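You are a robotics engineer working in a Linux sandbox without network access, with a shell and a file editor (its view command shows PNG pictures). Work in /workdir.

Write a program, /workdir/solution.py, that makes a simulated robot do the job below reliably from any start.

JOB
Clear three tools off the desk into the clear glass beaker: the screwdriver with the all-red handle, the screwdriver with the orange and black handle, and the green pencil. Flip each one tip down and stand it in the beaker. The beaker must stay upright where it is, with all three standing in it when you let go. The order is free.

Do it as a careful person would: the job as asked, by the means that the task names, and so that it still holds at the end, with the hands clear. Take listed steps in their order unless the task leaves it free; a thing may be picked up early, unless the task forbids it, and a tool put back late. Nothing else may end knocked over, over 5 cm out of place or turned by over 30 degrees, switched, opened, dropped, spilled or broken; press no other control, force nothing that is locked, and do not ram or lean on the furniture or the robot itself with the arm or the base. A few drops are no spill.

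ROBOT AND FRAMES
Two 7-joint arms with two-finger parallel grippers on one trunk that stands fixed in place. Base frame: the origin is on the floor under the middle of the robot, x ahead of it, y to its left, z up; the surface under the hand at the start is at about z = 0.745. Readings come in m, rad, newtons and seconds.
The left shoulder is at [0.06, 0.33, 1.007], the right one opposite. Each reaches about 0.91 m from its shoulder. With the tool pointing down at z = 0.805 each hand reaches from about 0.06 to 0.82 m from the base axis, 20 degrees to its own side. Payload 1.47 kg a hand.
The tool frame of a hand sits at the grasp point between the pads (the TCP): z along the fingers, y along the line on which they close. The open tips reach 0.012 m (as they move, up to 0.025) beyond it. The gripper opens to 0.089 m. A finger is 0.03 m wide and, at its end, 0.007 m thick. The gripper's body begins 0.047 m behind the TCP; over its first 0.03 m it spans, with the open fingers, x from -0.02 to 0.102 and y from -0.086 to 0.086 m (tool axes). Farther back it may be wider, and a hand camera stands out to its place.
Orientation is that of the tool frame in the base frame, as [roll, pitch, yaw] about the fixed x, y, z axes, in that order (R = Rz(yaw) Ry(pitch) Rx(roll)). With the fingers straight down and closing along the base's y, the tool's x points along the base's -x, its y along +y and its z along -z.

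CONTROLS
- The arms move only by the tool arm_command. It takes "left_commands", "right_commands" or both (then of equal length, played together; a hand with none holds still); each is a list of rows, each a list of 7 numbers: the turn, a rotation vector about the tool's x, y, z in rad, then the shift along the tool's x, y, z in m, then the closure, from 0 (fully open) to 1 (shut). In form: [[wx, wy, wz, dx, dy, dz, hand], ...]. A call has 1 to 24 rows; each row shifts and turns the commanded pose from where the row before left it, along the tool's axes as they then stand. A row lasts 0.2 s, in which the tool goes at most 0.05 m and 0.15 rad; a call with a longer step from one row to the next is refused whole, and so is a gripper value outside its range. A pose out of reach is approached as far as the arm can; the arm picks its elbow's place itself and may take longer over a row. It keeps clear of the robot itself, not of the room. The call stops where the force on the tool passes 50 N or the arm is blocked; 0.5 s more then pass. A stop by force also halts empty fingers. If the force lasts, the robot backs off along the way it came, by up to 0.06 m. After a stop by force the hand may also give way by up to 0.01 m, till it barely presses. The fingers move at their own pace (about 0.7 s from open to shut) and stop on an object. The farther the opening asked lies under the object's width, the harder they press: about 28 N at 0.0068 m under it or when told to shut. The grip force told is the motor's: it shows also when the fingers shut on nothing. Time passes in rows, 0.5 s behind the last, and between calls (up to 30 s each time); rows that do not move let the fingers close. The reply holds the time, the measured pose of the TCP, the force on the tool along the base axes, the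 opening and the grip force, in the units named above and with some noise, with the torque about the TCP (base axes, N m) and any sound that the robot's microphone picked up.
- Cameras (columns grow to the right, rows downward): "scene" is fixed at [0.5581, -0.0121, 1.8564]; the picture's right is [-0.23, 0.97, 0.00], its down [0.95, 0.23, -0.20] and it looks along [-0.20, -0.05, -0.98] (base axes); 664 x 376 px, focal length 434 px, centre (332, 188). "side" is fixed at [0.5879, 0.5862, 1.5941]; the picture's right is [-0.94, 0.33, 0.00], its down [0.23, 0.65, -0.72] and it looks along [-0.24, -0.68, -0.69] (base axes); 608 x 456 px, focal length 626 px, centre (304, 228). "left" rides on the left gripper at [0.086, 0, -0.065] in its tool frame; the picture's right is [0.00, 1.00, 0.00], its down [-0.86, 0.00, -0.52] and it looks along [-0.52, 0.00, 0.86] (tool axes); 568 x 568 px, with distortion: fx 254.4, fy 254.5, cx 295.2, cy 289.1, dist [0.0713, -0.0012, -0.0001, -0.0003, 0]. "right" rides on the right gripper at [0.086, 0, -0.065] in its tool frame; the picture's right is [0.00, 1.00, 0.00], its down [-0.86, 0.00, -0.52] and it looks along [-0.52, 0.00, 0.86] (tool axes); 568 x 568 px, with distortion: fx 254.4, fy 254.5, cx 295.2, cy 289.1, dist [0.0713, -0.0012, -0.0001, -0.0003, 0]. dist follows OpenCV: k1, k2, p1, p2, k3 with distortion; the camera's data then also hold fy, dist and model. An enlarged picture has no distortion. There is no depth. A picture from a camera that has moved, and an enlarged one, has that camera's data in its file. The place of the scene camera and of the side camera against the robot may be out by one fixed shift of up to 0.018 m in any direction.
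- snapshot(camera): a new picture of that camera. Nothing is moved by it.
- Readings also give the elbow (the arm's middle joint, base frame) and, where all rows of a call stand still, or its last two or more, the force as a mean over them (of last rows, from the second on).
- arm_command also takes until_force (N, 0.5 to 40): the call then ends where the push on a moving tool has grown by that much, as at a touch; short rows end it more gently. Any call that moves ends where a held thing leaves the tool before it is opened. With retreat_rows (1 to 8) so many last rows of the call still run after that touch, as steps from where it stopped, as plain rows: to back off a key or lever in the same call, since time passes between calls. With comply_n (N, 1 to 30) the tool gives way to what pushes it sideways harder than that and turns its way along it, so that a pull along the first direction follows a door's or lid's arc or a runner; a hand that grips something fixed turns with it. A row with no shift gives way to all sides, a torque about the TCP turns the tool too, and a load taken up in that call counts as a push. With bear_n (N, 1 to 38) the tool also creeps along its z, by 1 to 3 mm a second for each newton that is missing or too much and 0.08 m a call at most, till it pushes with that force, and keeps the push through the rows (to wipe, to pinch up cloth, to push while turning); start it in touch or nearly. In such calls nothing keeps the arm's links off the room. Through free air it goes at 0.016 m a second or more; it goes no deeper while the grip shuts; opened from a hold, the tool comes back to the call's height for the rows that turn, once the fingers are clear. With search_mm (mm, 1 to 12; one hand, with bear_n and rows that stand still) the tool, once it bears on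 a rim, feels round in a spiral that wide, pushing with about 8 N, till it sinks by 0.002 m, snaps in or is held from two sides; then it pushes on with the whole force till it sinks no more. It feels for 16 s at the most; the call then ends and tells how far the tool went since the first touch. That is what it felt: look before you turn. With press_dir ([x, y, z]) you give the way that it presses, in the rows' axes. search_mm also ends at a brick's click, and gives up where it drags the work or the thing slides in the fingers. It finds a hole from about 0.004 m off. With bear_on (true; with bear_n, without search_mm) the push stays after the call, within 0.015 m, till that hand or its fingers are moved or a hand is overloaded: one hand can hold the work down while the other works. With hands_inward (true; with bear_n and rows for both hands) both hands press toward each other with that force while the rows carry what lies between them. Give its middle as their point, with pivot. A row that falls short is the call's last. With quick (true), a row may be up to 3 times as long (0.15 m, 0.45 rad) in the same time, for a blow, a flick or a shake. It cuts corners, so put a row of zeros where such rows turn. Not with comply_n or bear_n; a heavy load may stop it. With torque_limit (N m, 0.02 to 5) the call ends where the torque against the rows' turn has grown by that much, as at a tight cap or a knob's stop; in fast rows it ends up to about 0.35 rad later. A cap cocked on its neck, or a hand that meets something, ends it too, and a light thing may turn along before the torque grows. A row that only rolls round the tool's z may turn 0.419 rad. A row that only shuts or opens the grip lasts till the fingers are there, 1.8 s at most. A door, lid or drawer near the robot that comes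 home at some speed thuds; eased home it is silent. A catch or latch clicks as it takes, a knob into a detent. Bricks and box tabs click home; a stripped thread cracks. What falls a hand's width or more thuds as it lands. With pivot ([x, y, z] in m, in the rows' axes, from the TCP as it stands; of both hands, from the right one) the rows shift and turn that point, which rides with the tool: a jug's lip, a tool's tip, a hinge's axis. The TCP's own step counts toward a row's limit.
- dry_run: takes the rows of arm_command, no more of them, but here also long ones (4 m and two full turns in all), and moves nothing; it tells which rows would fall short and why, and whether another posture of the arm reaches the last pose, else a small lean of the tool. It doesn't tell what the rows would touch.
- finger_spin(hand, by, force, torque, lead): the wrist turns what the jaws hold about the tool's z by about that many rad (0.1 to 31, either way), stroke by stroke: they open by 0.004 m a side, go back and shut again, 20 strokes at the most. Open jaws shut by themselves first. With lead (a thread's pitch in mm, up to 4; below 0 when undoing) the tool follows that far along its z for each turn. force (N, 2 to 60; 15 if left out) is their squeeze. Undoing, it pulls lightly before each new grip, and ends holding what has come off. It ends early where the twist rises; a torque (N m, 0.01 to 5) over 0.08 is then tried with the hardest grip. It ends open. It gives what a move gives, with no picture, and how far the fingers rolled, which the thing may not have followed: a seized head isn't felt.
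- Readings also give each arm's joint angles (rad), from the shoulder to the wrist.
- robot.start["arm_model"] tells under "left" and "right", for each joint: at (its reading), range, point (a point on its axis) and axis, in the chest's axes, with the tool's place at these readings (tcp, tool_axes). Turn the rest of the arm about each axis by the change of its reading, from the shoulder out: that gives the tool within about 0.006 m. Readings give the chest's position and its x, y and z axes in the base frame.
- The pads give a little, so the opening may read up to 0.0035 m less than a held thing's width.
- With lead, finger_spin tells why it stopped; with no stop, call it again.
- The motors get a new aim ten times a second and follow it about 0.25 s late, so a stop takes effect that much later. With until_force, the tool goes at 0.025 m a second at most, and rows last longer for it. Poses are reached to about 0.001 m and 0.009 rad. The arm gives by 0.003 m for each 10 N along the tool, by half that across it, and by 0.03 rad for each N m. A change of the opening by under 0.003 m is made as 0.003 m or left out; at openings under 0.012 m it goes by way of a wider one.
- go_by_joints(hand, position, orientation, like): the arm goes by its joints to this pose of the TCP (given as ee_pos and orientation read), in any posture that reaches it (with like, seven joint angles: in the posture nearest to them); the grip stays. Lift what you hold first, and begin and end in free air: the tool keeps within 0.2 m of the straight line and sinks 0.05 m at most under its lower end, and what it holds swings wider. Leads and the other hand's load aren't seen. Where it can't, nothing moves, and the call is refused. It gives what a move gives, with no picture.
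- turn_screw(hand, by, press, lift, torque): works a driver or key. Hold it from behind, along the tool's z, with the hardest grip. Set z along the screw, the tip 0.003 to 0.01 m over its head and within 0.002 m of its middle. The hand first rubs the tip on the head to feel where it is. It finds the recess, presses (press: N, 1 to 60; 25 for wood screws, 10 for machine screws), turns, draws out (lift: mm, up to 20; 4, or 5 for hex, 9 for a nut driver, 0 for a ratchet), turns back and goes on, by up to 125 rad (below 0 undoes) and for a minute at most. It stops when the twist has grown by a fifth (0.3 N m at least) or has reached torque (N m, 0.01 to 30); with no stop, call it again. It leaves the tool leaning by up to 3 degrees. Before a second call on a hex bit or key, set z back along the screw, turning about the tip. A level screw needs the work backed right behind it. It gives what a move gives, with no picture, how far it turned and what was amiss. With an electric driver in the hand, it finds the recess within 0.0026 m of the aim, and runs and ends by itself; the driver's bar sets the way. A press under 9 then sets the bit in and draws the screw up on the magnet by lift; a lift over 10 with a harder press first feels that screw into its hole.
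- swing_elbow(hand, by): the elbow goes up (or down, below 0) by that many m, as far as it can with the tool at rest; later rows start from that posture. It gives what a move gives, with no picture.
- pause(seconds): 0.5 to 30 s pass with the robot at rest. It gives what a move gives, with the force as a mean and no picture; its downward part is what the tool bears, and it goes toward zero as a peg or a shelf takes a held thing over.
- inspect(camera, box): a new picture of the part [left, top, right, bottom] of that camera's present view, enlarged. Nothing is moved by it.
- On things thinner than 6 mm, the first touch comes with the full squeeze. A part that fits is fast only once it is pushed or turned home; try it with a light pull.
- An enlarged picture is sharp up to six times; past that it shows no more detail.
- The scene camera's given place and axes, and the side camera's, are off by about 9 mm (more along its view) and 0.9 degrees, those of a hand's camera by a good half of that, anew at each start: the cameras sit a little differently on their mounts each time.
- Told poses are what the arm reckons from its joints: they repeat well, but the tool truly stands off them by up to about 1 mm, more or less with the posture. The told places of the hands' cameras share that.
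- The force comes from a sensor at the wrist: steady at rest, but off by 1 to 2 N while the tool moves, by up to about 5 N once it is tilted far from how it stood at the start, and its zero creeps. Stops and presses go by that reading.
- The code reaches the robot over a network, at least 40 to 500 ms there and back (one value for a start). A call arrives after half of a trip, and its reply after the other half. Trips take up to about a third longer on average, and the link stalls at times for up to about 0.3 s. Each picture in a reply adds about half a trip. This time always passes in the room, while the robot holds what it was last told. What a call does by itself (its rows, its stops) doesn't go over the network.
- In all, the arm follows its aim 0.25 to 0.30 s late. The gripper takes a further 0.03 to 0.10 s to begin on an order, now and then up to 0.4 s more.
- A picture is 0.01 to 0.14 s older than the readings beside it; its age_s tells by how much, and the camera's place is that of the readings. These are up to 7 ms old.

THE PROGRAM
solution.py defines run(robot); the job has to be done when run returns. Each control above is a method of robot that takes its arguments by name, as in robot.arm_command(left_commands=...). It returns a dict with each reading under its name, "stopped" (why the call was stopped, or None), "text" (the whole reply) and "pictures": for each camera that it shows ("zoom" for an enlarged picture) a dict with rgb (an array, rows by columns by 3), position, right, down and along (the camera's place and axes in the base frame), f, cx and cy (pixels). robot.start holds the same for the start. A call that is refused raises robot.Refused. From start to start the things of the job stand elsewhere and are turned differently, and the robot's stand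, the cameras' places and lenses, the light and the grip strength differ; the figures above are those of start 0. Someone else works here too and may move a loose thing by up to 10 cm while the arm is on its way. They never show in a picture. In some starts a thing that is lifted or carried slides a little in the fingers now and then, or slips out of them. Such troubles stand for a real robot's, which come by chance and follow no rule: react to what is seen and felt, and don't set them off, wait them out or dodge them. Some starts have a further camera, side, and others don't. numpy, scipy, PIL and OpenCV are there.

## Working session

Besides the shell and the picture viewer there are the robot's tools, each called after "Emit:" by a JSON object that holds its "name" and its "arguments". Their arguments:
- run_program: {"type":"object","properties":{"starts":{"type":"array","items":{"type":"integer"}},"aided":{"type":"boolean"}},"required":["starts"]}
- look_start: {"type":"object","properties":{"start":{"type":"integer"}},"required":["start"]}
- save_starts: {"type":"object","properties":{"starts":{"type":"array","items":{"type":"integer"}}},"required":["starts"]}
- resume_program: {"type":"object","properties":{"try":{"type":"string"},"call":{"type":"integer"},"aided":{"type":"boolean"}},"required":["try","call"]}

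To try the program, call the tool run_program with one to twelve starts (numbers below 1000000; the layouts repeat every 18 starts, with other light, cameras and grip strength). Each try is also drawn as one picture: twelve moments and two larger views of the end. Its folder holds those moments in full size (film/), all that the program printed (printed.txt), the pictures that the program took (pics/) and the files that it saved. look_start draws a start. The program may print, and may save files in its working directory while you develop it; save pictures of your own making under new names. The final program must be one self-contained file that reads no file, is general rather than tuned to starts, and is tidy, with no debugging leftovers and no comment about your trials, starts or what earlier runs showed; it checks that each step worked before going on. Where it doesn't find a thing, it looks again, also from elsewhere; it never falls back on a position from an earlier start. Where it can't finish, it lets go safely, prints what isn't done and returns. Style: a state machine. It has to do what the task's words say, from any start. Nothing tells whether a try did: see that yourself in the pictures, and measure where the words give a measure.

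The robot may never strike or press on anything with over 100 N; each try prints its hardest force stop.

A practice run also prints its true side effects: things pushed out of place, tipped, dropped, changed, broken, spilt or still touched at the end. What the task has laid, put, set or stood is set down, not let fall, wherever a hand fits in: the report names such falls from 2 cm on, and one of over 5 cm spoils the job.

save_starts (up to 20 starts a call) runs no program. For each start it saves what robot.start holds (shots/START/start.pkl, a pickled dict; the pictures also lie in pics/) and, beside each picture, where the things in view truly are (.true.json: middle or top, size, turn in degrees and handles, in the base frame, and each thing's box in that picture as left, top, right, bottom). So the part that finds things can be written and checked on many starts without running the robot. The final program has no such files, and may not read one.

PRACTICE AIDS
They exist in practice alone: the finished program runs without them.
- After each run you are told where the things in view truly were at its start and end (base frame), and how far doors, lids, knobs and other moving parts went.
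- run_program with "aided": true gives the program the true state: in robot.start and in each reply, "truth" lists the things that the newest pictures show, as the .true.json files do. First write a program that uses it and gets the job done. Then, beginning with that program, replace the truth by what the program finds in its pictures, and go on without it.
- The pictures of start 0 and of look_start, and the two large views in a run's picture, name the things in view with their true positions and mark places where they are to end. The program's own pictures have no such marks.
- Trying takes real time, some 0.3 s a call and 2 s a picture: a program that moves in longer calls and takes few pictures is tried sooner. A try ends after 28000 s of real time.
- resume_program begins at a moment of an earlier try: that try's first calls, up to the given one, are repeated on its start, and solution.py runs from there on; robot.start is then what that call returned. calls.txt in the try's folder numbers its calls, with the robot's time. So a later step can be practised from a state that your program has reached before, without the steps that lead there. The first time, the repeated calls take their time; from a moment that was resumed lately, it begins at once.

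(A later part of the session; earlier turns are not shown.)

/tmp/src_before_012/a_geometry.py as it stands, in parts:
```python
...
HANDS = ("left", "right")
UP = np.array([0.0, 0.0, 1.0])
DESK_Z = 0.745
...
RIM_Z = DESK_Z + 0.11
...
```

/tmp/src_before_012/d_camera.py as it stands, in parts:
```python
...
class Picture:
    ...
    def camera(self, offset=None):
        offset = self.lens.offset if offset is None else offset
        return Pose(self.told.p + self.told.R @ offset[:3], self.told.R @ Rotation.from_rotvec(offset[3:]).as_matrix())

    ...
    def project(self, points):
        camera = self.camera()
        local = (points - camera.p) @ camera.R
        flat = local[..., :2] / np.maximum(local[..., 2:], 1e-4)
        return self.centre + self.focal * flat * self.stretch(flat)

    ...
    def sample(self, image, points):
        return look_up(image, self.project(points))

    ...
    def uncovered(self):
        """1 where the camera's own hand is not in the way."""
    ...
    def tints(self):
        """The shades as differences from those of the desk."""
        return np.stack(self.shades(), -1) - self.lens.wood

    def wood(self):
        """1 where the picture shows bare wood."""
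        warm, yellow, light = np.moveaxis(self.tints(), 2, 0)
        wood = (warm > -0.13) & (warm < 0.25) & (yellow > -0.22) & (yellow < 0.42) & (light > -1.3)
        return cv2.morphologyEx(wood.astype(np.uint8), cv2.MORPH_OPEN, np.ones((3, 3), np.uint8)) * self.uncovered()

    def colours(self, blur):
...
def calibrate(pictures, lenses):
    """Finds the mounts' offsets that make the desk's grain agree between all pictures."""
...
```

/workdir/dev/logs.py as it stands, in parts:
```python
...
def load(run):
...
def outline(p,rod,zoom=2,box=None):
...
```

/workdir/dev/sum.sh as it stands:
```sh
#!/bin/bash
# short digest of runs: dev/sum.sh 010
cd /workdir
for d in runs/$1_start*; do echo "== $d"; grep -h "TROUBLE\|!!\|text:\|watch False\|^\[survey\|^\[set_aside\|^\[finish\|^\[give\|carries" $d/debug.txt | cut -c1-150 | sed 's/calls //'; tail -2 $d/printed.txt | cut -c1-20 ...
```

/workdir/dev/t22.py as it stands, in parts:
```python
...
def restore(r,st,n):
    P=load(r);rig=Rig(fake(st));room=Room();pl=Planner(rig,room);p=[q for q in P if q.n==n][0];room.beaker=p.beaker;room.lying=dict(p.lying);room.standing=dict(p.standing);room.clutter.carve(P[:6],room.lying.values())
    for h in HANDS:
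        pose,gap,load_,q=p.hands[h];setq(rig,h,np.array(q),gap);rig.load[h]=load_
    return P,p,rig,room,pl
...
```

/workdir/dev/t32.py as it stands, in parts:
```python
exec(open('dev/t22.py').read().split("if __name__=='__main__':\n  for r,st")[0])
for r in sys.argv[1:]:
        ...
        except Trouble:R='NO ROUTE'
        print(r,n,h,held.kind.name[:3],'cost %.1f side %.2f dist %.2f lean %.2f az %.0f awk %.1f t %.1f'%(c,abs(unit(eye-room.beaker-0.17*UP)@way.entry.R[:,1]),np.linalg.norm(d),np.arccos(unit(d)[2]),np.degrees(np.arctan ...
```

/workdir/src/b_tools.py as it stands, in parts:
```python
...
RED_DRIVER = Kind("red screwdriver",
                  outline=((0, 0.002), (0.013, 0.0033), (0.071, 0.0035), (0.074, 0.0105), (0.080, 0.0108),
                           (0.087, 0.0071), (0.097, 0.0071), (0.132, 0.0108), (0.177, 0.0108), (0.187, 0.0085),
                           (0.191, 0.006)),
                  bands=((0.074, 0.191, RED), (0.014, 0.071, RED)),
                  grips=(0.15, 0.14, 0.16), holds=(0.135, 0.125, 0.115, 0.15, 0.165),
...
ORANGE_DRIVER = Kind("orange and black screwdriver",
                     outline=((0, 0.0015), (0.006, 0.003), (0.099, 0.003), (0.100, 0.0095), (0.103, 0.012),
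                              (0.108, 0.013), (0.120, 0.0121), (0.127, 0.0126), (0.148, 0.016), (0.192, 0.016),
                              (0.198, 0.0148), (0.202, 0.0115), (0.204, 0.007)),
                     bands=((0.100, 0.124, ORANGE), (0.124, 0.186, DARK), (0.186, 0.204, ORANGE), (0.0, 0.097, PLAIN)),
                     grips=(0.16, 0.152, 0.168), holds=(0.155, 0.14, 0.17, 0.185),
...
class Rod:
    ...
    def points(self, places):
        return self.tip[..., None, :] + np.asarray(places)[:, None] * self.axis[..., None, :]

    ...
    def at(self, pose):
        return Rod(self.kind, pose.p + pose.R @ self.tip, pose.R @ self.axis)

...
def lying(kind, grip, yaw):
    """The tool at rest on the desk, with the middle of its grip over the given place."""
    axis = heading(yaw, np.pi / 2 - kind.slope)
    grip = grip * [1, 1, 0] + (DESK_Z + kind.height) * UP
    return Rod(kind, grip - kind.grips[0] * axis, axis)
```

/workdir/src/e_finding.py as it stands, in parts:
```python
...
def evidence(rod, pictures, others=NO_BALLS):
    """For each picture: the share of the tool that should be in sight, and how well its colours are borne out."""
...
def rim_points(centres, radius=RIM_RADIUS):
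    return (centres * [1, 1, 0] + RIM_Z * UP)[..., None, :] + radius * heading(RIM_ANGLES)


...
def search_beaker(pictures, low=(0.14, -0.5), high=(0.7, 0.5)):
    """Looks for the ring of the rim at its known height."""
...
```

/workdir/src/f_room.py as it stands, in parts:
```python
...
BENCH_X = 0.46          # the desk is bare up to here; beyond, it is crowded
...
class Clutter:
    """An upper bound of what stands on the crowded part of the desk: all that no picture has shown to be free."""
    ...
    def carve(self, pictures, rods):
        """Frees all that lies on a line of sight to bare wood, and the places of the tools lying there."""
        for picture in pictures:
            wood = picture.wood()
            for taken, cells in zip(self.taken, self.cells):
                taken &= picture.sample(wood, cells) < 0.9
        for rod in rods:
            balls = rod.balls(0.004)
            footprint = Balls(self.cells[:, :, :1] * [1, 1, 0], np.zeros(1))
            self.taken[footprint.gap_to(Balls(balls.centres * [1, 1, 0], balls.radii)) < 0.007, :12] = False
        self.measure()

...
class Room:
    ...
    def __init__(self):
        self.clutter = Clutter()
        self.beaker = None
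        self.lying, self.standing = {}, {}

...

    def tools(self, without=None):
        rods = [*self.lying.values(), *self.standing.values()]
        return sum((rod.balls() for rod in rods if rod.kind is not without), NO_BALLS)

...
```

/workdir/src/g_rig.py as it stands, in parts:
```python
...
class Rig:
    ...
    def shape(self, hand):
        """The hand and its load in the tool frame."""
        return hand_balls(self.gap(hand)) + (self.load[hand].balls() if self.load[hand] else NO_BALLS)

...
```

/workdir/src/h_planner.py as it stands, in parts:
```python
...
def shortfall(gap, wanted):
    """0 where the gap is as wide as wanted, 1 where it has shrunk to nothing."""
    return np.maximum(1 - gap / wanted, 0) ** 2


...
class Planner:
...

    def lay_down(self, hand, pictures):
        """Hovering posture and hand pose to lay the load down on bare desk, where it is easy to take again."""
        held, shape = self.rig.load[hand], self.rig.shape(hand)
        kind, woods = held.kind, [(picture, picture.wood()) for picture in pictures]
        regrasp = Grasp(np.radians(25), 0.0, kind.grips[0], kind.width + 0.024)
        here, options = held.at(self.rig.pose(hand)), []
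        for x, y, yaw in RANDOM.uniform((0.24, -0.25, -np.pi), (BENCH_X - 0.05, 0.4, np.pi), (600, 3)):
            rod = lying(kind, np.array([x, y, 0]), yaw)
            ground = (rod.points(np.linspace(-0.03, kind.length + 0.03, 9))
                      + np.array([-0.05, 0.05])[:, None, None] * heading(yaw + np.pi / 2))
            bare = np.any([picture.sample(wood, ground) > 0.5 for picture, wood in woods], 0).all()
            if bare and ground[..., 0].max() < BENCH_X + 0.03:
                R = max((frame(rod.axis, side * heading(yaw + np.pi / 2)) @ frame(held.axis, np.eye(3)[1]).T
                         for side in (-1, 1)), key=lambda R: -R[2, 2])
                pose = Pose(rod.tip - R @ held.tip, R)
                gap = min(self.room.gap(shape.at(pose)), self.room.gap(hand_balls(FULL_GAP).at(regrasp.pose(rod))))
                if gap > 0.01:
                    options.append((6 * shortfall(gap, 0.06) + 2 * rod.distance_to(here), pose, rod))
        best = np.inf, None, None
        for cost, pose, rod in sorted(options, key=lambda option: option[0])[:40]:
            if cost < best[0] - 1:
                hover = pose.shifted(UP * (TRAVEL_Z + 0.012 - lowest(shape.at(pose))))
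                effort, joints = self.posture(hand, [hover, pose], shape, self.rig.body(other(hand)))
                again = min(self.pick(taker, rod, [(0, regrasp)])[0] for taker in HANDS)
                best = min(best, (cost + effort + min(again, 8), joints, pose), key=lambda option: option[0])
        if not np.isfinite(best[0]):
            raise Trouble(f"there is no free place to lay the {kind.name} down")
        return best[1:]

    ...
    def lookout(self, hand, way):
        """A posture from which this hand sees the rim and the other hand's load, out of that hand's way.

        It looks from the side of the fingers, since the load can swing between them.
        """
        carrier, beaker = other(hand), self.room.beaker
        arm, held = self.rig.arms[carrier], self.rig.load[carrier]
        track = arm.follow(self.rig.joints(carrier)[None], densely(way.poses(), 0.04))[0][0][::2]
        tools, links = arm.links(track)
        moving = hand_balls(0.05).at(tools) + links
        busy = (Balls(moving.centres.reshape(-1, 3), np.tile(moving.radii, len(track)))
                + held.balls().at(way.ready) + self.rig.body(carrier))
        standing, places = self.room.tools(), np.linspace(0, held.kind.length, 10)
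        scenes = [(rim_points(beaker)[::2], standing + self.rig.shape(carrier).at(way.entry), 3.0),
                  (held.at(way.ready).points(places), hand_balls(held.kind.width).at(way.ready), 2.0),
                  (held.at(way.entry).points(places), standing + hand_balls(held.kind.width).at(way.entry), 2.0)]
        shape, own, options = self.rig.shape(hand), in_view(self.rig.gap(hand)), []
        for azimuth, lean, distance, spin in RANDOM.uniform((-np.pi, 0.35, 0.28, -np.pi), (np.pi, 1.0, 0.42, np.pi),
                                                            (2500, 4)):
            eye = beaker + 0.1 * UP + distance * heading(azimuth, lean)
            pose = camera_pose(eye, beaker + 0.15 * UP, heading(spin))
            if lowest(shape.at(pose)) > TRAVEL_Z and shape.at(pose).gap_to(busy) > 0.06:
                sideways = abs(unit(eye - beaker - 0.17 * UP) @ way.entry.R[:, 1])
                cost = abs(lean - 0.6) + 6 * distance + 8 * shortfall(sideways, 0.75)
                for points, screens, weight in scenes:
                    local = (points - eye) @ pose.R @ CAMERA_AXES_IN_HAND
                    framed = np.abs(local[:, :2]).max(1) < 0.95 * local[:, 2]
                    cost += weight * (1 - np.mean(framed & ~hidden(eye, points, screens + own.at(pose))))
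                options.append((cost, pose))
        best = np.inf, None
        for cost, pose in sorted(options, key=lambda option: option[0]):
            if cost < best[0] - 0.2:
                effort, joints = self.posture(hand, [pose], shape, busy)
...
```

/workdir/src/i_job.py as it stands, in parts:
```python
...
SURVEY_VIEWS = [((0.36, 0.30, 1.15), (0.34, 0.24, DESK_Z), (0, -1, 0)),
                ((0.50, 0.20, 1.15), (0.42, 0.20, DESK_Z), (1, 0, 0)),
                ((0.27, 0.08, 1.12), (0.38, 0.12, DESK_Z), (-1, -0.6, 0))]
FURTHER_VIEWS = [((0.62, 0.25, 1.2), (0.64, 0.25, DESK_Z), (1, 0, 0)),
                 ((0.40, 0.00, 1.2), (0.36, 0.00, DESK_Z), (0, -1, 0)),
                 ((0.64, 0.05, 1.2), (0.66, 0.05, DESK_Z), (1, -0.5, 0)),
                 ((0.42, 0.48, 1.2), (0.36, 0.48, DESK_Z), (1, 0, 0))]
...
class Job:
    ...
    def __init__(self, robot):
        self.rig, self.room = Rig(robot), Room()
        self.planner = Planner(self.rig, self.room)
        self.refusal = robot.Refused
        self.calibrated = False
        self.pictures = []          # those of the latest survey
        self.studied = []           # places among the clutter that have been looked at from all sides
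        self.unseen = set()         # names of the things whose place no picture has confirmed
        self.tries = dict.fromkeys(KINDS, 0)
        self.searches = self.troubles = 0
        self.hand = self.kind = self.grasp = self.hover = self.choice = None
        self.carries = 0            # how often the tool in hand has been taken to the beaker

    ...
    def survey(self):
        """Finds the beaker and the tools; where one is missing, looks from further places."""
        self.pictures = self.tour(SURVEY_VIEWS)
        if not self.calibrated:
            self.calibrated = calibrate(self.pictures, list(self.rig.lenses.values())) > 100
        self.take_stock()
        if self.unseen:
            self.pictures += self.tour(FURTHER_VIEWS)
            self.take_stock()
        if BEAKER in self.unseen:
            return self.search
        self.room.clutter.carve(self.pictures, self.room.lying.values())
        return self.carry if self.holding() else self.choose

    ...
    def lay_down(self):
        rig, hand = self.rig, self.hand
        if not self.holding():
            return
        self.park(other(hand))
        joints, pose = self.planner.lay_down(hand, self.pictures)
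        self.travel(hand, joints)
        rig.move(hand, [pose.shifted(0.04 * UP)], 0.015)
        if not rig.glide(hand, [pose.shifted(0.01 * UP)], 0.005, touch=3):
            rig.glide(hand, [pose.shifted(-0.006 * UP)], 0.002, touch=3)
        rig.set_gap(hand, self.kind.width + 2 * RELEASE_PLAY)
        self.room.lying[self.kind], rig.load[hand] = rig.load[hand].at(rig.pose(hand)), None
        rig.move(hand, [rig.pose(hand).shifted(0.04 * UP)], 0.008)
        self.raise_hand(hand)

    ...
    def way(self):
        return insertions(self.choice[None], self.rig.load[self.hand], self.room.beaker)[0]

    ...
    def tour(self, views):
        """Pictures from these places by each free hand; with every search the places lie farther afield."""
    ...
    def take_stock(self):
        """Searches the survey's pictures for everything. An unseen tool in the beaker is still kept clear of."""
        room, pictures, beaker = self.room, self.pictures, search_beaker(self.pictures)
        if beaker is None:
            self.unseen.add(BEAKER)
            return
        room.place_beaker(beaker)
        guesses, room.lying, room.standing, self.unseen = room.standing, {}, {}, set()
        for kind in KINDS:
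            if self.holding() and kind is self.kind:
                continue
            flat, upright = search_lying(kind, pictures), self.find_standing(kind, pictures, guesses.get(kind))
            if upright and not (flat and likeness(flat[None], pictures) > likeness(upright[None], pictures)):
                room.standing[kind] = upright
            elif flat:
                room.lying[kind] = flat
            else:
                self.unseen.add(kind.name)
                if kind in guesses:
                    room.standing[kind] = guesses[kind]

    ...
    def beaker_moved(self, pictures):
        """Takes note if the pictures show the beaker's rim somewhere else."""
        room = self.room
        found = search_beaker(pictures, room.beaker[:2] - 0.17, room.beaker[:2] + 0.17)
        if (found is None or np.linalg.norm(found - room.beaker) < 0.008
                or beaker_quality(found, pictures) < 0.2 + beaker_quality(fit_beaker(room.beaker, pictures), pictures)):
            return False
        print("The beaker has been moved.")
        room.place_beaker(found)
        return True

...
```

```bash
cd /workdir && dev/sum.sh 019 | grep -v "^\[survey\|swing .* True\|^All three\|^\[finish" | cut -c1-200; grep -B14 -A6 "TROUBLE insert" runs/019_start98/debug.txt | cut -c1-260
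```

```text
== runs/019_start100
    gre right [20.  0.] 0.14 0.031 1 gap 0.0451 carries 0
   TROUBLE take Trouble('the green pencil has been moved')
    gre left [20.  0.] 0.14 0.031 1 gap 0.0451 carries 0
    ora left [15.  0.] 0.152 0.057 1 gap 0.0206 carries 0
    red right [ 0. -4.] 0.115 0.037 -1 gap 0.0166 carries 3
[set_aside] 153-162 t=351 cpu=1.3 mem=500
    red right [30.  0.] 0.15 0.047 1 gap 0.0453 carries 0
take: the green pencil has been moved
== runs/019_start91
    gre right [20.  0.] 0.14 0.031 1 gap 0.0451 carries 0
   call 29 text: ['heard: thud']
   TROUBLE lift Trouble('the right hand did not get through (stopped in row 16 (right hand): the held thing left the tool; the commanded pose is now t
    gre right [20.  0.] 0.14 0.031 1 gap 0.0451 carries 0
    ora left [30.  0.] 0.16 0.057 1 gap 0.0468 carries 0
    red right [10. -4.] 0.115 0.037 1 gap 0.0127 carries 3
[set_aside] 155-163 t=385 cpu=0.7 mem=502
    red right [30.  0.] 0.15 0.047 1 gap 0.0453 carries 0
The green pencil has slipped out of the fingers.
== runs/019_start92
    gre right [20.  0.] 0.14 0.031 1 gap 0.0425 carries 0
    ora right [30.  0.] 0.16 0.057 1 gap 0.0326 carries 0
    red right [ 0. -4.] 0.115 0.037 -1 gap 0.0160 carries 3
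[set_aside] 121-130 t=238 cpu=1.0 mem=498
    red left [30.  0.] 0.15 0.047 1 gap 0.0453 carries 0
    watch False [ 0.13   -0.0018  0.0966] [-0.8744  0.0056 -0.4852] red err [-0.1 -0.2  3.8] lean 17 az -16 (true tilt 16 foot 0.982) beaker err [ 1.9
    watch False [ 0.1301 -0.0017  0.0972] [-0.8715  0.0028 -0.4904] red err [-0.3 -0.2  3.4] lean 17 az -15 (true tilt 16 foot 0.982) beaker err [ 1.9
    watch False [ 0.1318 -0.0014  0.0978] [-0.8675 -0.001  -0.4975] red err [-1.1  1.   1.9] lean 16 az -14 (true tilt 16 foot 0.982) beaker err [ 1.9
    watch False [ 0.1315 -0.0018  0.0983] [-0.8668 -0.0019 -0.4986] red err [-2.   0.8  1.7] lean 16 az -9 (true tilt 16 foot 0.981) beaker err [ 1.2 
== runs/019_start93
    gre right [20.  0.] 0.14 0.031 1 gap 0.0451 carries 0
    ora left [-10.   0.] 0.155 0.057 1 gap 0.0495 carries 3
   TROUBLE lift Trouble('the left hand did not get through (stopped in row 5 (left hand): the held thing left the tool; the commanded pose is now the 
    ora left [-10.   0.] 0.155 0.057 1 gap 0.0495 carries 3
[set_aside] 100-108 t=263 cpu=0.7 mem=434
    ora left [30.  0.] 0.16 0.057 1 gap 0.0468 carries 0
    red right [ 0. -4.] 0.125 0.037 -1 gap 0.0146 carries 3
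[set_aside] 174-183 t=426 cpu=1.1 mem=505
    red left [30.  0.] 0.15 0.047 1 gap 0.0453 carries 0
The orange and black screwdriver has slipped out of the fingers.
== runs/019_start97
    gre left [20.  0.] 0.14 0.031 1 gap 0.0451 carries 0
    ora left [30.  0.] 0.16 0.057 1 gap 0.0468 carries 0
   TROUBLE take Trouble('the orange and black screwdriver has been moved')
    ora left [30.  0.] 0.16 0.057 1 gap 0.0468 carries 0
    red right [-10.   0.] 0.115 0.037 -1 gap 0.0147 carries 3
[set_aside] 146-154 t=303 cpu=1.5 mem=506
    red right [30.  0.] 0.15 0.047 1 gap 0.0453 carries 0
take: the orange and black screwdriver has been moved
== runs/019_start98
    gre right [20.  0.] 0.14 0.031 1 gap 0.0451 carries 0
    ora left [15. -4.] 0.152 0.057 1 gap 0.0219 carries 0
    red right [ 0. -4.] 0.115 0.037 -1 gap 0.0105 carries 3
[set_aside] 123-132 t=229 cpu=1.2 mem=498
    red right [30.  0.] 0.15 0.047 1 gap 0.0453 carries 0
    watch False [ 0.1329 -0.0011  0.1001] [-0.8617  0.0024 -0.5074] red err [ 1.3  0.7 -0.8] lean 11 az -159 (true tilt 11 foot 0.887) beaker err [-1.
   TROUBLE insert Trouble('the way into the beaker is not as it was')
insert: the way into the beaker is not as it was
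[choose] calls 133-132 t=229 cpu=2.0 mem=498
    red right [30.  0.] 0.15 0.047 1 gap 0.0453 carries 0
    again red err [ 0.3  1.7 -0.4] lean 90 az 102 (true tilt 90 foot 0.74) q 0.94 d 0.0018
[reach] calls 133-134 t=236 cpu=0.2 mem=498
    again red err [ 0.7  0.6 -0.2] lean 90 az 102 (true tilt 90 foot 0.74) q 0.87 d 0.0013
    again red err [ 0.3  1.4 -0.2] lean 91 az 102 (true tilt 90 foot 0.74) q 0.87 d 0.0021
[take] calls 135-142 t=248 cpu=0.3 mem=498
    gap 0.0227 held [ 0.1318 -0.      0.0972] [-0.8736  0.     -0.4866]
[lift] calls 143-145 t=254 cpu=0.2 mem=498
    held [ 0.1318 -0.0004  0.0989] [-0.8715  0.0013 -0.4905] red err [ 0.5  0.5 -1.3] lean 91 az 102 (true tilt 90 foot 0.98)
[carry] calls 146-149 t=260 cpu=1.1 mem=498
    watch True [ 0.1328 -0.0005  0.0981] [-0.8726 -0.0003 -0.4884] red err [-0.1  0.1  0.9] lean 12 az -175 (true tilt 12 foot 0.984) beaker err [-1.2 -0.5] marks [0.51 0.85] [0.31, 0.0]
[aim] calls 150-154 t=266 cpu=1.8 mem=498
    watch False [ 0.1329 -0.0011  0.1001] [-0.8617  0.0024 -0.5074] red err [ 1.3  0.7 -0.8] lean 11 az -159 (true tilt 11 foot 0.887) beaker err [-1.2 -0.5] marks [0.48 0.83] [0.3, 0.0]
   TROUBLE insert Trouble('the way into the beaker is not as it was')
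[insert] calls 155-156 t=266 cpu=0.4 mem=498
[recover] calls 157-158 t=270 cpu=0.1 mem=498
[survey] calls 159-165 t=283 cpu=5.3 mem=498
    [ 0.248  -0.0541  0.755 ] beaker err [ 1.  -1.1] [] standing ['gre err [ 1.4 -2.4 -1. ] lean 27 az -1 (true tilt 64 foot 0.752)', 'ora err [9.1 5.2 3.2] lean 20 az 94 (true tilt 99 foot 0.745)']
[carry] calls 166-167 t=295 cpu=1.0 mem=498
    watch True [ 0.1337 -0.0012  0.0989] [-0.8656  0.0055 -0.5007] red err [0.5 0.7 0.2] lean 17 az -151 (true tilt 17 foot 0.983) beaker err [-1.  -0.7] marks [0.59 0.8 ] [0.54, 0.0]
```

```bash
cd /workdir && grep "watch" runs/019_start92/debug.txt | cut -c1-14,130-260; cat > dev/t42.py <<'E'
exec(open('dev/logs.py').read())
ims=[]
for r in ('019_start92','019_start98'):
    P=load(r)
    for p in P:
        if p.state=='aim' and p.hands[p.hand][2] is None and any(p.hands[h][2] is not None and p.hands[h][2].kind is RED_DRIVER for h in HANDS):
            m=p.project((p.beaker+0.1*UP)[None])[0];x,y=int(m[0]),int(m[1])
            x=np.clip(x-80,0,408);y=np.clip(y-80,0,408)
            ims.append(cv2.resize(p.rgb[y:y+160,x:x+160],None,fx=2.4,fy=2.4,interpolation=cv2.INTER_CUBIC)[...,::-1])
ims+= [0*ims[0]]*(8-len(ims))
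cv2.imwrite('dev/m.png',np.vstack([np.hstack(ims[:4]),np.hstack(ims[4:8])]))
E
python3 dev/t42.py
```

```text
    watch Trueeaker err [-0.1 -1.3] marks [0.89 0.8 ] [0.85, 0.0]
    watch Truebeaker err [-0.1 -1.2] marks [0.95 0.83] [0.81, 0.0]
    watch Trueeaker err [ 0.1 -1.1] marks [0.94 0.85] [0.84, 0.0]
    watch Trueeaker err [-0.1 -1.2] marks [0.97 0.81] [0.8, 0.1]
    watch True beaker err [-0.2 -0.5] marks [0.65 0.76] [0.44, 0.0]
    watch True beaker err [-0.9 -0.8] marks [0.67 0.73] [0.44, 0.0]
    watch True beaker err [-0.4 -0.2] marks [0.76 0.73] [0.44, 0.0]
    watch True beaker err [ 1.9 -1. ] marks [0.57 0.71] [0.24, 0.55]
    watch Fals982) beaker err [ 1.9 -1. ] marks [0.65 0.68] [0.1, 0.0]
    watch Fals982) beaker err [ 1.9 -1. ] marks [0.6  0.65] [0.1, 0.0]
    watch Fals982) beaker err [ 1.9 -1. ] marks [0.77 0.61] [0.09, 0.0]
    watch Fals81) beaker err [ 1.2 -0.8] marks [0.71 0.65] [0.13, 0.0]
    watch True81) beaker err [ 1.2 -0.3] marks [0.71 0.69] [0.74, 0.0]
    watch True2) beaker err [ 1.2 -0.4] marks [0.62 0.63] [0.75, 0.0]
    watch Truebeaker err [ 0.9 -0.4] marks [0.72 0.49] [0.73, 0.06]
    watch True1) beaker err [ 1.2 -0.3] marks [0.44 0.5 ] [0.76, 0.09]
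```

View /workdir/dev/m.png

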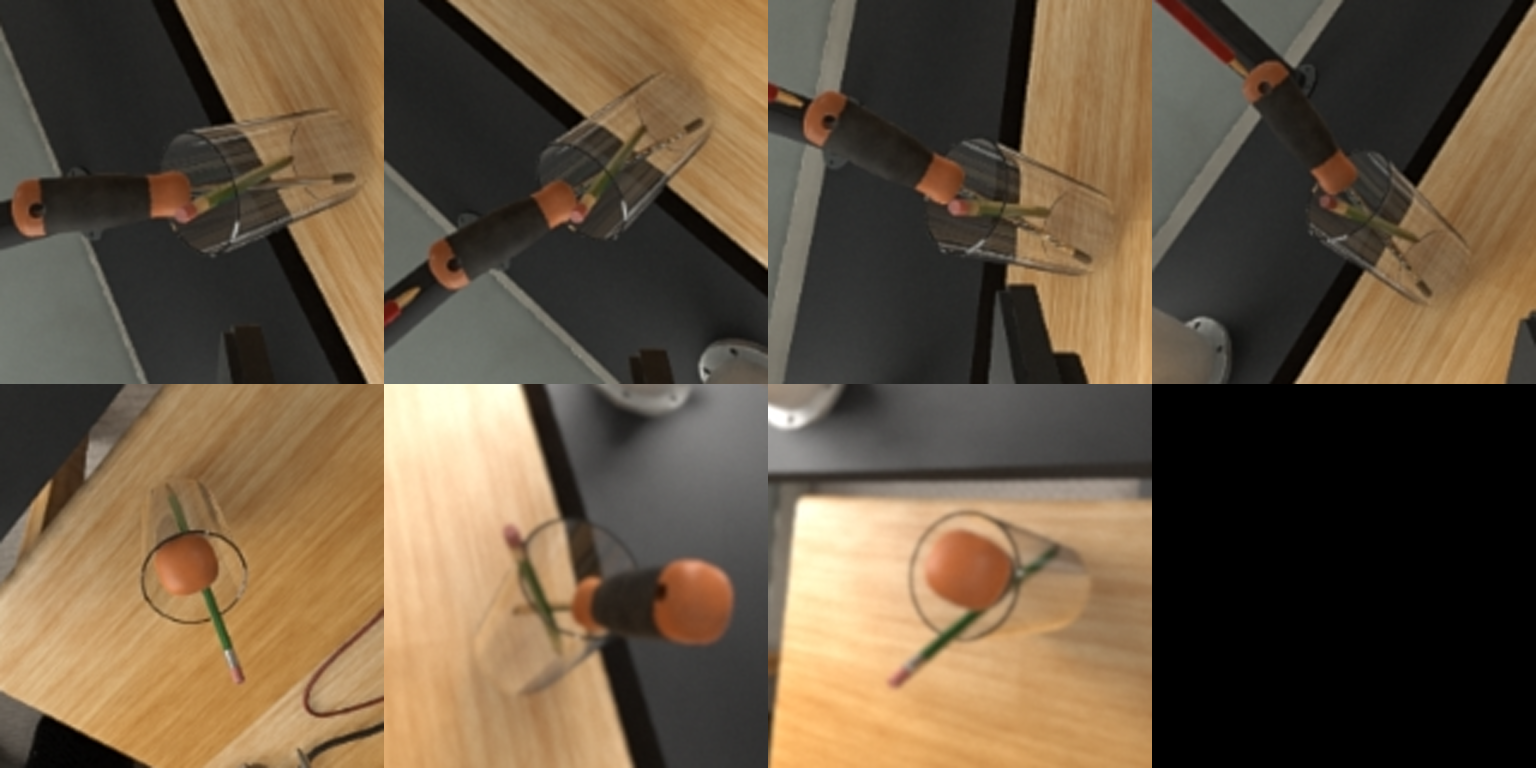

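```bash
cd /workdir && python3 - <<'E'
def edit(p,*pairs):
    s=open(p).read()
    for a,b in pairs:
        assert s.count(a)==1,(s.count(a),a)
        s=s.replace(a,b)
    open(p,'w').write(s)
edit('src/d_camera.py',('''        warm, yellow, light = np.moveaxis(self.tints(), 2, 0)
        wood = (warm > -0.13) & (warm < 0.25) & (yellow > -0.22) & (yellow < 0.42) & (light > -1.3)
        return cv2.morphologyEx(wood.astype(np.uint8), cv2.MORPH_OPEN, np.ones((3, 3), np.uint8)) * self.uncovered()
''','''        if "wood" not in self.maps:
            warm, yellow, light = np.moveaxis(self.tints(), 2, 0)
            wood = (warm > -0.13) & (warm < 0.25) & (yellow > -0.22) & (yellow < 0.42) & (light > -1.3)
            wood = cv2.morphologyEx(wood.astype(np.uint8), cv2.MORPH_OPEN, np.ones((3, 3), np.uint8))
            self.maps["wood"] = wood * self.uncovered()
        return self.maps["wood"]
'''))
edit('src/f_room.py',('''            wood = picture.wood()
            for taken, cells in zip(self.taken, self.cells):
                taken &= picture.sample(wood, cells) < 0.9
''','''            for taken, cells in zip(self.taken, self.cells):
                taken &= picture.sample(picture.wood(), cells) < 0.9
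'''),('''        self.clutter = Clutter()
''','''        self.clutter = Clutter()
        self.pictures = []      # those of the latest survey
'''),('''    def tools(self, without=None):
''','''    def bare(self, points):
        """Which points of the desk's plane the survey has shown as bare wood."""
        return np.any([picture.sample(picture.wood(), points) > 0.5 for picture in self.pictures], 0)

    def tools(self, without=None):
'''))
edit('src/h_planner.py',("def lay_down(self, hand, pictures):","def lay_down(self, hand):"),
('''        kind, woods = held.kind, [(picture, picture.wood()) for picture in pictures]
''','''        kind = held.kind
'''),
('''            bare = np.any([picture.sample(wood, ground) > 0.5 for picture, wood in woods], 0).all()
            if bare and ground[..., 0].max() < BENCH_X + 0.03:
''','''            if ground[..., 0].max() < BENCH_X + 0.03 and self.room.bare(ground).all():
'''),
('''        It looks from the side of the fingers, since the load can swing between them.
''','''        It looks from the side of the fingers, since the load can swing between them, and has wood behind the rim.
'''),
('''        scenes = [(rim_points(beaker)[::2], standing + self.rig.shape(carrier).at(way.entry), 3.0),
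''','''        rim = rim_points(beaker)[::2]
        scenes = [(rim, standing + self.rig.shape(carrier).at(way.entry), 3.0),
'''),
('''                cost = abs(lean - 0.6) + 6 * distance + 8 * shortfall(sideways, 0.75)
''','''                backdrop = self.room.bare(eye + (rim[None] - eye) * (eye[2] - DESK_Z) / (eye[2] - RIM_Z)).mean()
                cost = abs(lean - 0.6) + 6 * distance + 8 * shortfall(sideways, 0.75) + 6 * shortfall(backdrop, 1)
'''))
edit('src/i_job.py',('''        self.pictures = []          # those of the latest survey
''',''),
('''        self.pictures = self.tour(SURVEY_VIEWS)
        if not self.calibrated:
            self.calibrated = calibrate(self.pictures, list(self.rig.lenses.values())) > 100
        self.take_stock()
        if self.unseen:
            self.pictures += self.tour(FURTHER_VIEWS)
''','''        room = self.room
        room.pictures = self.tour(SURVEY_VIEWS)
        if not self.calibrated:
            self.calibrated = calibrate(room.pictures, list(self.rig.lenses.values())) > 100
        self.take_stock()
        if self.unseen:
            room.pictures += self.tour(FURTHER_VIEWS)
'''),
("self.room.clutter.carve(self.pictures, self.room.lying.values())","room.clutter.carve(room.pictures, room.lying.values())"),
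("self.planner.lay_down(hand, self.pictures)","self.planner.lay_down(hand)"),
("        room, pictures, beaker = self.room, self.pictures, search_beaker(self.pictures)\n","        room, pictures = self.room, self.room.pictures\n        beaker = search_beaker(pictures)\n"))
edit('dev/t22.py',("room.clutter.carve(P[:6],room.lying.values())","room.clutter.carve(P[:6],room.lying.values());room.pictures=P[:6]"))
edit('dev/t32.py',("print(r,n,h,held.kind.name[:3],","rim=rim_points(room.beaker);print(r,n,h,held.kind.name[:3],'back %.2f'%room.bare(eye+(rim[None]-eye)*(eye[2]-DESK_Z)/(eye[2]-RIM_Z)).mean(),"))
E
grep -n "self.pictures" src/i_job.py; dev/build.sh debug; awk 'length>120{print FILENAME": "FNR}' src/*.py; time python3 dev/t32.py 019_start92 019_start98 019_start97 019_start91 019_start93 016_start87
```

```text
1923 solution.py
019_start92 30 right gre back 1.00 cost 1.0 side 0.79 dist 0.28 lean 0.60 az 159 awk 0.3 t 1.7 4
019_start92 73 right ora back 1.00 cost 1.2 side 0.73 dist 0.35 lean 0.94 az 96 awk 0.1 t 0.9 1
019_start92 146 left red back 0.79 cost 4.3 side 0.68 dist 0.35 lean 0.77 az -69 awk 0.2 t 1.3 1
019_start98 30 right gre back 0.90 cost 1.4 side 0.64 dist 0.35 lean 0.62 az 80 awk 0.2 t 0.8 1
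019_start98 72 left ora back 0.77 cost 1.3 side 0.67 dist 0.38 lean 0.73 az -75 awk 0.2 t 1.4 1
019_start98 145 right red back 1.00 cost 1.9 side 0.74 dist 0.39 lean 0.64 az 87 awk 0.3 t 1.0 1
019_start97 32 left gre back 1.00 cost 1.6 side 0.67 dist 0.38 lean 0.61 az -135 awk 0.3 t 1.3 1
019_start97 96 left ora back 1.00 cost 0.9 side 0.68 dist 0.37 lean 0.81 az -77 awk 0.3 t 1.2 1
019_start97 167 right red back 0.75 cost 2.3 side 0.44 dist 0.40 lean 0.61 az 112 awk 0.4 t 1.6 2
019_start91 58 right gre back 1.00 cost 1.0 side 0.70 dist 0.39 lean 0.86 az 50 awk 0.2 t 0.8 1
019_start91 105 left ora back 1.00 cost 1.1 side 0.72 dist 0.40 lean 0.81 az -132 awk 0.9 t 1.3 1
019_start91 176 right red back 1.00 cost 1.5 side 0.89 dist 0.34 lean 0.72 az 14 awk 0.1 t 1.1 1
019_start93 30 right gre back 0.98 cost 0.9 side 0.61 dist 0.41 lean 0.77 az 42 awk 0.1 t 0.9 1
019_start93 121 left ora back 1.00 cost 1.3 side 0.71 dist 0.32 lean 0.57 az -64 awk 0.1 t 1.1 1
019_start93 199 left red back 1.00 cost 7.1 side 0.71 dist 0.36 lean 0.84 az -72 awk 0.2 t 1.0 1
016_start87 29 right gre back 1.00 cost 1.2 side 0.74 dist 0.37 lean 0.74 az 69 awk 0.2 t 0.9 1
016_start87 73 right ora back 0.92 cost 0.8 side 0.67 dist 0.31 lean 0.59 az 25 awk 0.1 t 0.9 1
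016_start87 145 left red back 1.00 cost 6.3 side 0.76 dist 0.37 lean 0.90 az -68 awk 0.2 t 1.3 1
real	1m3.735s
user	1m17.663s
sys	0m1.815s
```

```bash
cd /workdir && python3 - <<'E'
import re,glob,numpy as np
E={}
for f in sorted(glob.glob('runs/01[0-9]_*/debug.txt')):
    L=open(f).read().split('\n')
    for a,b in zip(L,L[1:]):
        if a.startswith('[check]') or a.startswith('[survey]'):
            t=b.split('standing')[-1]
            for m in re.finditer(r"(gre|ora|red) err \[([^\]]*)\] lean (\d+)",t):
                e=np.array(m.group(2).split(),float);E.setdefault((a[1:6],m.group(1)),[]).append((np.hypot(*e[:2]),f[5:18],e))
for k,v in E.items():
    d=np.array([x[0] for x in v]);print(k,len(d),np.percentile(d,[50,80,95]).round(1),[(x[1],x[2].tolist()) for x in sorted(v,key=lambda x:-x[0])[:3]])
E
grep -A12 "^\[survey\] calls 159" runs/019_start98/debug.txt | cut -c1-300;  grep -A1 "^\[check" runs/019_start98/debug.txt | cut -c1-300
```

```text
('check', 'gre') 113 [1.6 2.2 3.6] [('012_start54/d', [17.9, 23.7, -2.5]), ('015_start54/d', [2.3, -4.6, 1.2]), ('012_start58/d', [-1.5, -3.9, 1.1])]
('check', 'ora') 75 [4.1 5.7 8.7] [('012_start54/d', [11.6, 4.4, -3.2]), ('015_start67/d', [12.1, 2.3, 3.0]), ('015_start51/d', [-4.0, 9.2, -0.0])]
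('check', 'red') 37 [2.  5.9 7.9] [('012_start54/d', [3.2, -9.0, 6.4]), ('012_start62/d', [-8.0, 0.9, -1.5]), ('011_start38/d', [-5.0, 6.1, -4.4])]
('surve', 'gre') 25 [  1.3  31.3 133.5] [('012_start51/d', [20.0, -132.0, 77.9]), ('012_start51/d', [20.0, -132.0, 77.9]), ('012_start51/d', [20.0, -132.0, 77.9])]
('surve', 'ora') 15 [  5.7 121.4 121.4] [('012_start51/d', [14.7, -120.5, 89.7]), ('012_start51/d', [14.7, -120.5, 89.7]), ('012_start51/d', [14.7, -120.5, 89.7])]
('surve', 'red') 9 [  2.1 157.4 157.4] [('012_start51/d', [22.5, -155.8, 65.7]), ('012_start51/d', [22.5, -155.8, 65.7]), ('012_start51/d', [22.5, -155.8, 65.7])]
[survey] calls 159-165 t=283 cpu=5.3 mem=498
    [ 0.248  -0.0541  0.755 ] beaker err [ 1.  -1.1] [] standing ['gre err [ 1.4 -2.4 -1. ] lean 27 az -1 (true tilt 64 foot 0.752)', 'ora err [9.1 5.2 3.2] lean 20 az 94 (true tilt 99 foot 0.745)']
[carry] calls 166-167 t=295 cpu=1.0 mem=498
    watch True [ 0.1337 -0.0012  0.0989] [-0.8656  0.0055 -0.5007] red err [0.5 0.7 0.2] lean 17 az -151 (true tilt 17 foot 0.983) beaker err [-1.  -0.7] marks [0.59 0.8 ] [0.54, 0.0]
[aim] calls 168-172 t=302 cpu=1.8 mem=498
    watch True [ 0.1321 -0.001   0.1023] [-0.8535 -0.0001 -0.5211] red err [-0.3  1.3 -1.4] lean 12 az -143 (true tilt 12 foot 0.888) beaker err [-1.1 -0.8] marks [0.52 0.78] [0.56, 0.0]
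    watch True [ 0.1325 -0.0012  0.1029] [-0.8524  0.0054 -0.5229] red err [ 0.1  1.2 -1.5] lean 13 az -146 (true tilt 13 foot 0.869) beaker err [-1.  -0.8] marks [0.53 0.8 ] [0.56, 0.0]
    watch True [ 0.1304 -0.0016  0.1061] [-0.8423  0.0078 -0.5389] red err [-1.6  1.9 -1.8] lean 12 az -141 (true tilt 12 foot 0.817) beaker err [-1.  -0.5] marks [0.31 0.79] [0.5, 0.03]
   call 182 stopped: stopped in row 13 (right hand): the force on the tool changed by as much as was asked; the [-0.2, 0.1, 1.0] 0.0227
[insert] calls 173-182 t=315 cpu=2.3 mem=498
    choice [-2.5852  0.0147  0.0162 -2.1293  0.0036  0.0068] tip [ 0.0212 -0.0059 -0.0025] cost [2.7782]
[release] calls 183-186 t=321 cpu=0.1 mem=498
[check] calls 187-190 t=325 cpu=1.7 mem=498
[check] calls 53-57 t=101 cpu=1.0 mem=427
    beaker err [-0.7  0.4] ['gre err [-0.6  0.2  1. ] lean 28 az -6 (true tilt 64 foot 0.752)']
--
[check] calls 93-98 t=168 cpu=3.1 mem=427
    beaker err [2.4 1.3] ['gre err [ 0.1 -0.1  0.1] lean 28 az -5 (true tilt 64 foot 0.752)', 'ora err [ 4.9  3.7 -1.3] lean 24 az 92 (true tilt 99 foot 0.745)']
--
[check] calls 187-190 t=325 cpu=1.7 mem=498
    beaker err [-2.   0.5] ['gre err [-0.6 -0.1 -0.3] lean 28 az -5 (true tilt 64 foot 0.752)', 'ora err [ 3.8  1.5 -0.3] lean 23 az 95 (true tilt 99 foot 0.745)', 'red err [-6.7  3.6  4.3] lean 22 az -148 (true tilt 23 foot 0.749)']
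```

```bash
cd /workdir && cat > dev/t43.py <<'E'
exec(open('dev/logs.py').read())
ims=[]
for r in sys.argv[1:]:
    P=load(r)
    i=[k for k,p in enumerate(P) if p.state=='check' and ORANGE_DRIVER in p.standing and RED_DRIVER not in p.standing]
    rod=P[i[-1]+1].standing[ORANGE_DRIVER];t=P[i[-1]].T['cross screwdriver'];print(r,t,rod.tip-P[i[-1]].beaker,rod.axis,rod.points([0.102]))
    row=[]
    for k in i[:4]:
        p=P[k];row.append(outline(p,rod,2,(0.1,380,380)));print('  ',p.hand,p.camera().p-p.beaker,evidence(rod,[p]))
    ims.append(np.hstack(row+[0*row[0]]*(4-len(row))))
cv2.imwrite('dev/m.png',np.vstack(ims))
E
python3 dev/t43.py 019_start98 015_start67 015_start51
```

```text
019_start98 {'name': 'cross screwdriver', 'centre': [0.242, -0.037, 0.848], 'size': [0.204, 0.034, 0.031], 'yaw': -96.0, 'tilt': 99, 'foot_top_z': [0.745, 0.95], 'handles': [[0.245, -0.016, 0.9]]} [-0.001  -0.0225 -0.0017] [-0.015   0.4006  0.9161] [[ 0.2469 -0.0333  0.8467]]
   right [ 0.0616 -0.1734  0.3609] (array([1.]), array([0.837]))
   left [0.0045 0.1633 0.3839] (array([1.]), array([0.2614]))
   right [-0.0299 -0.1991  0.387 ] (array([1.]), array([0.7996]))
015_start67 {'name': 'cross screwdriver', 'centre': [0.322, 0.047, 0.846], 'size': [0.204, 0.034, 0.031], 'yaw': -90.0, 'tilt': 110, 'foot_top_z': [0.744, 0.949], 'handles': [[0.322, 0.067, 0.899]]} [-0.0015 -0.0154 -0.0046] [-0.0239  0.3624  0.9317] [[0.3252 0.0507 0.8454]]
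   right [ 0.0679 -0.2072  0.4031] (array([1.]), array([0.7951]))
   left [-0.0001  0.1671  0.3868] (array([1.]), array([0.4003]))
015_start51 {'name': 'cross screwdriver', 'centre': [0.4, -0.031, 0.85], 'size': [0.204, 0.034, 0.031], 'yaw': -67.0, 'tilt': 63, 'foot_top_z': [0.751, 0.948], 'handles': [[0.389, -0.007, 0.9]]} [ 0.0057 -0.0241  0.0011] [-0.1541  0.3709  0.9158] [[ 0.3974 -0.0269  0.8496]]
   left [0.2365 0.0861 0.305 ] (array([1.]), array([0.6821]))
   right [ 0.0062 -0.1647  0.3822] (array([1.]), array([0.7418]))
   left [-0.0338  0.1986  0.3903] (array([1.]), array([0.3223]))
```

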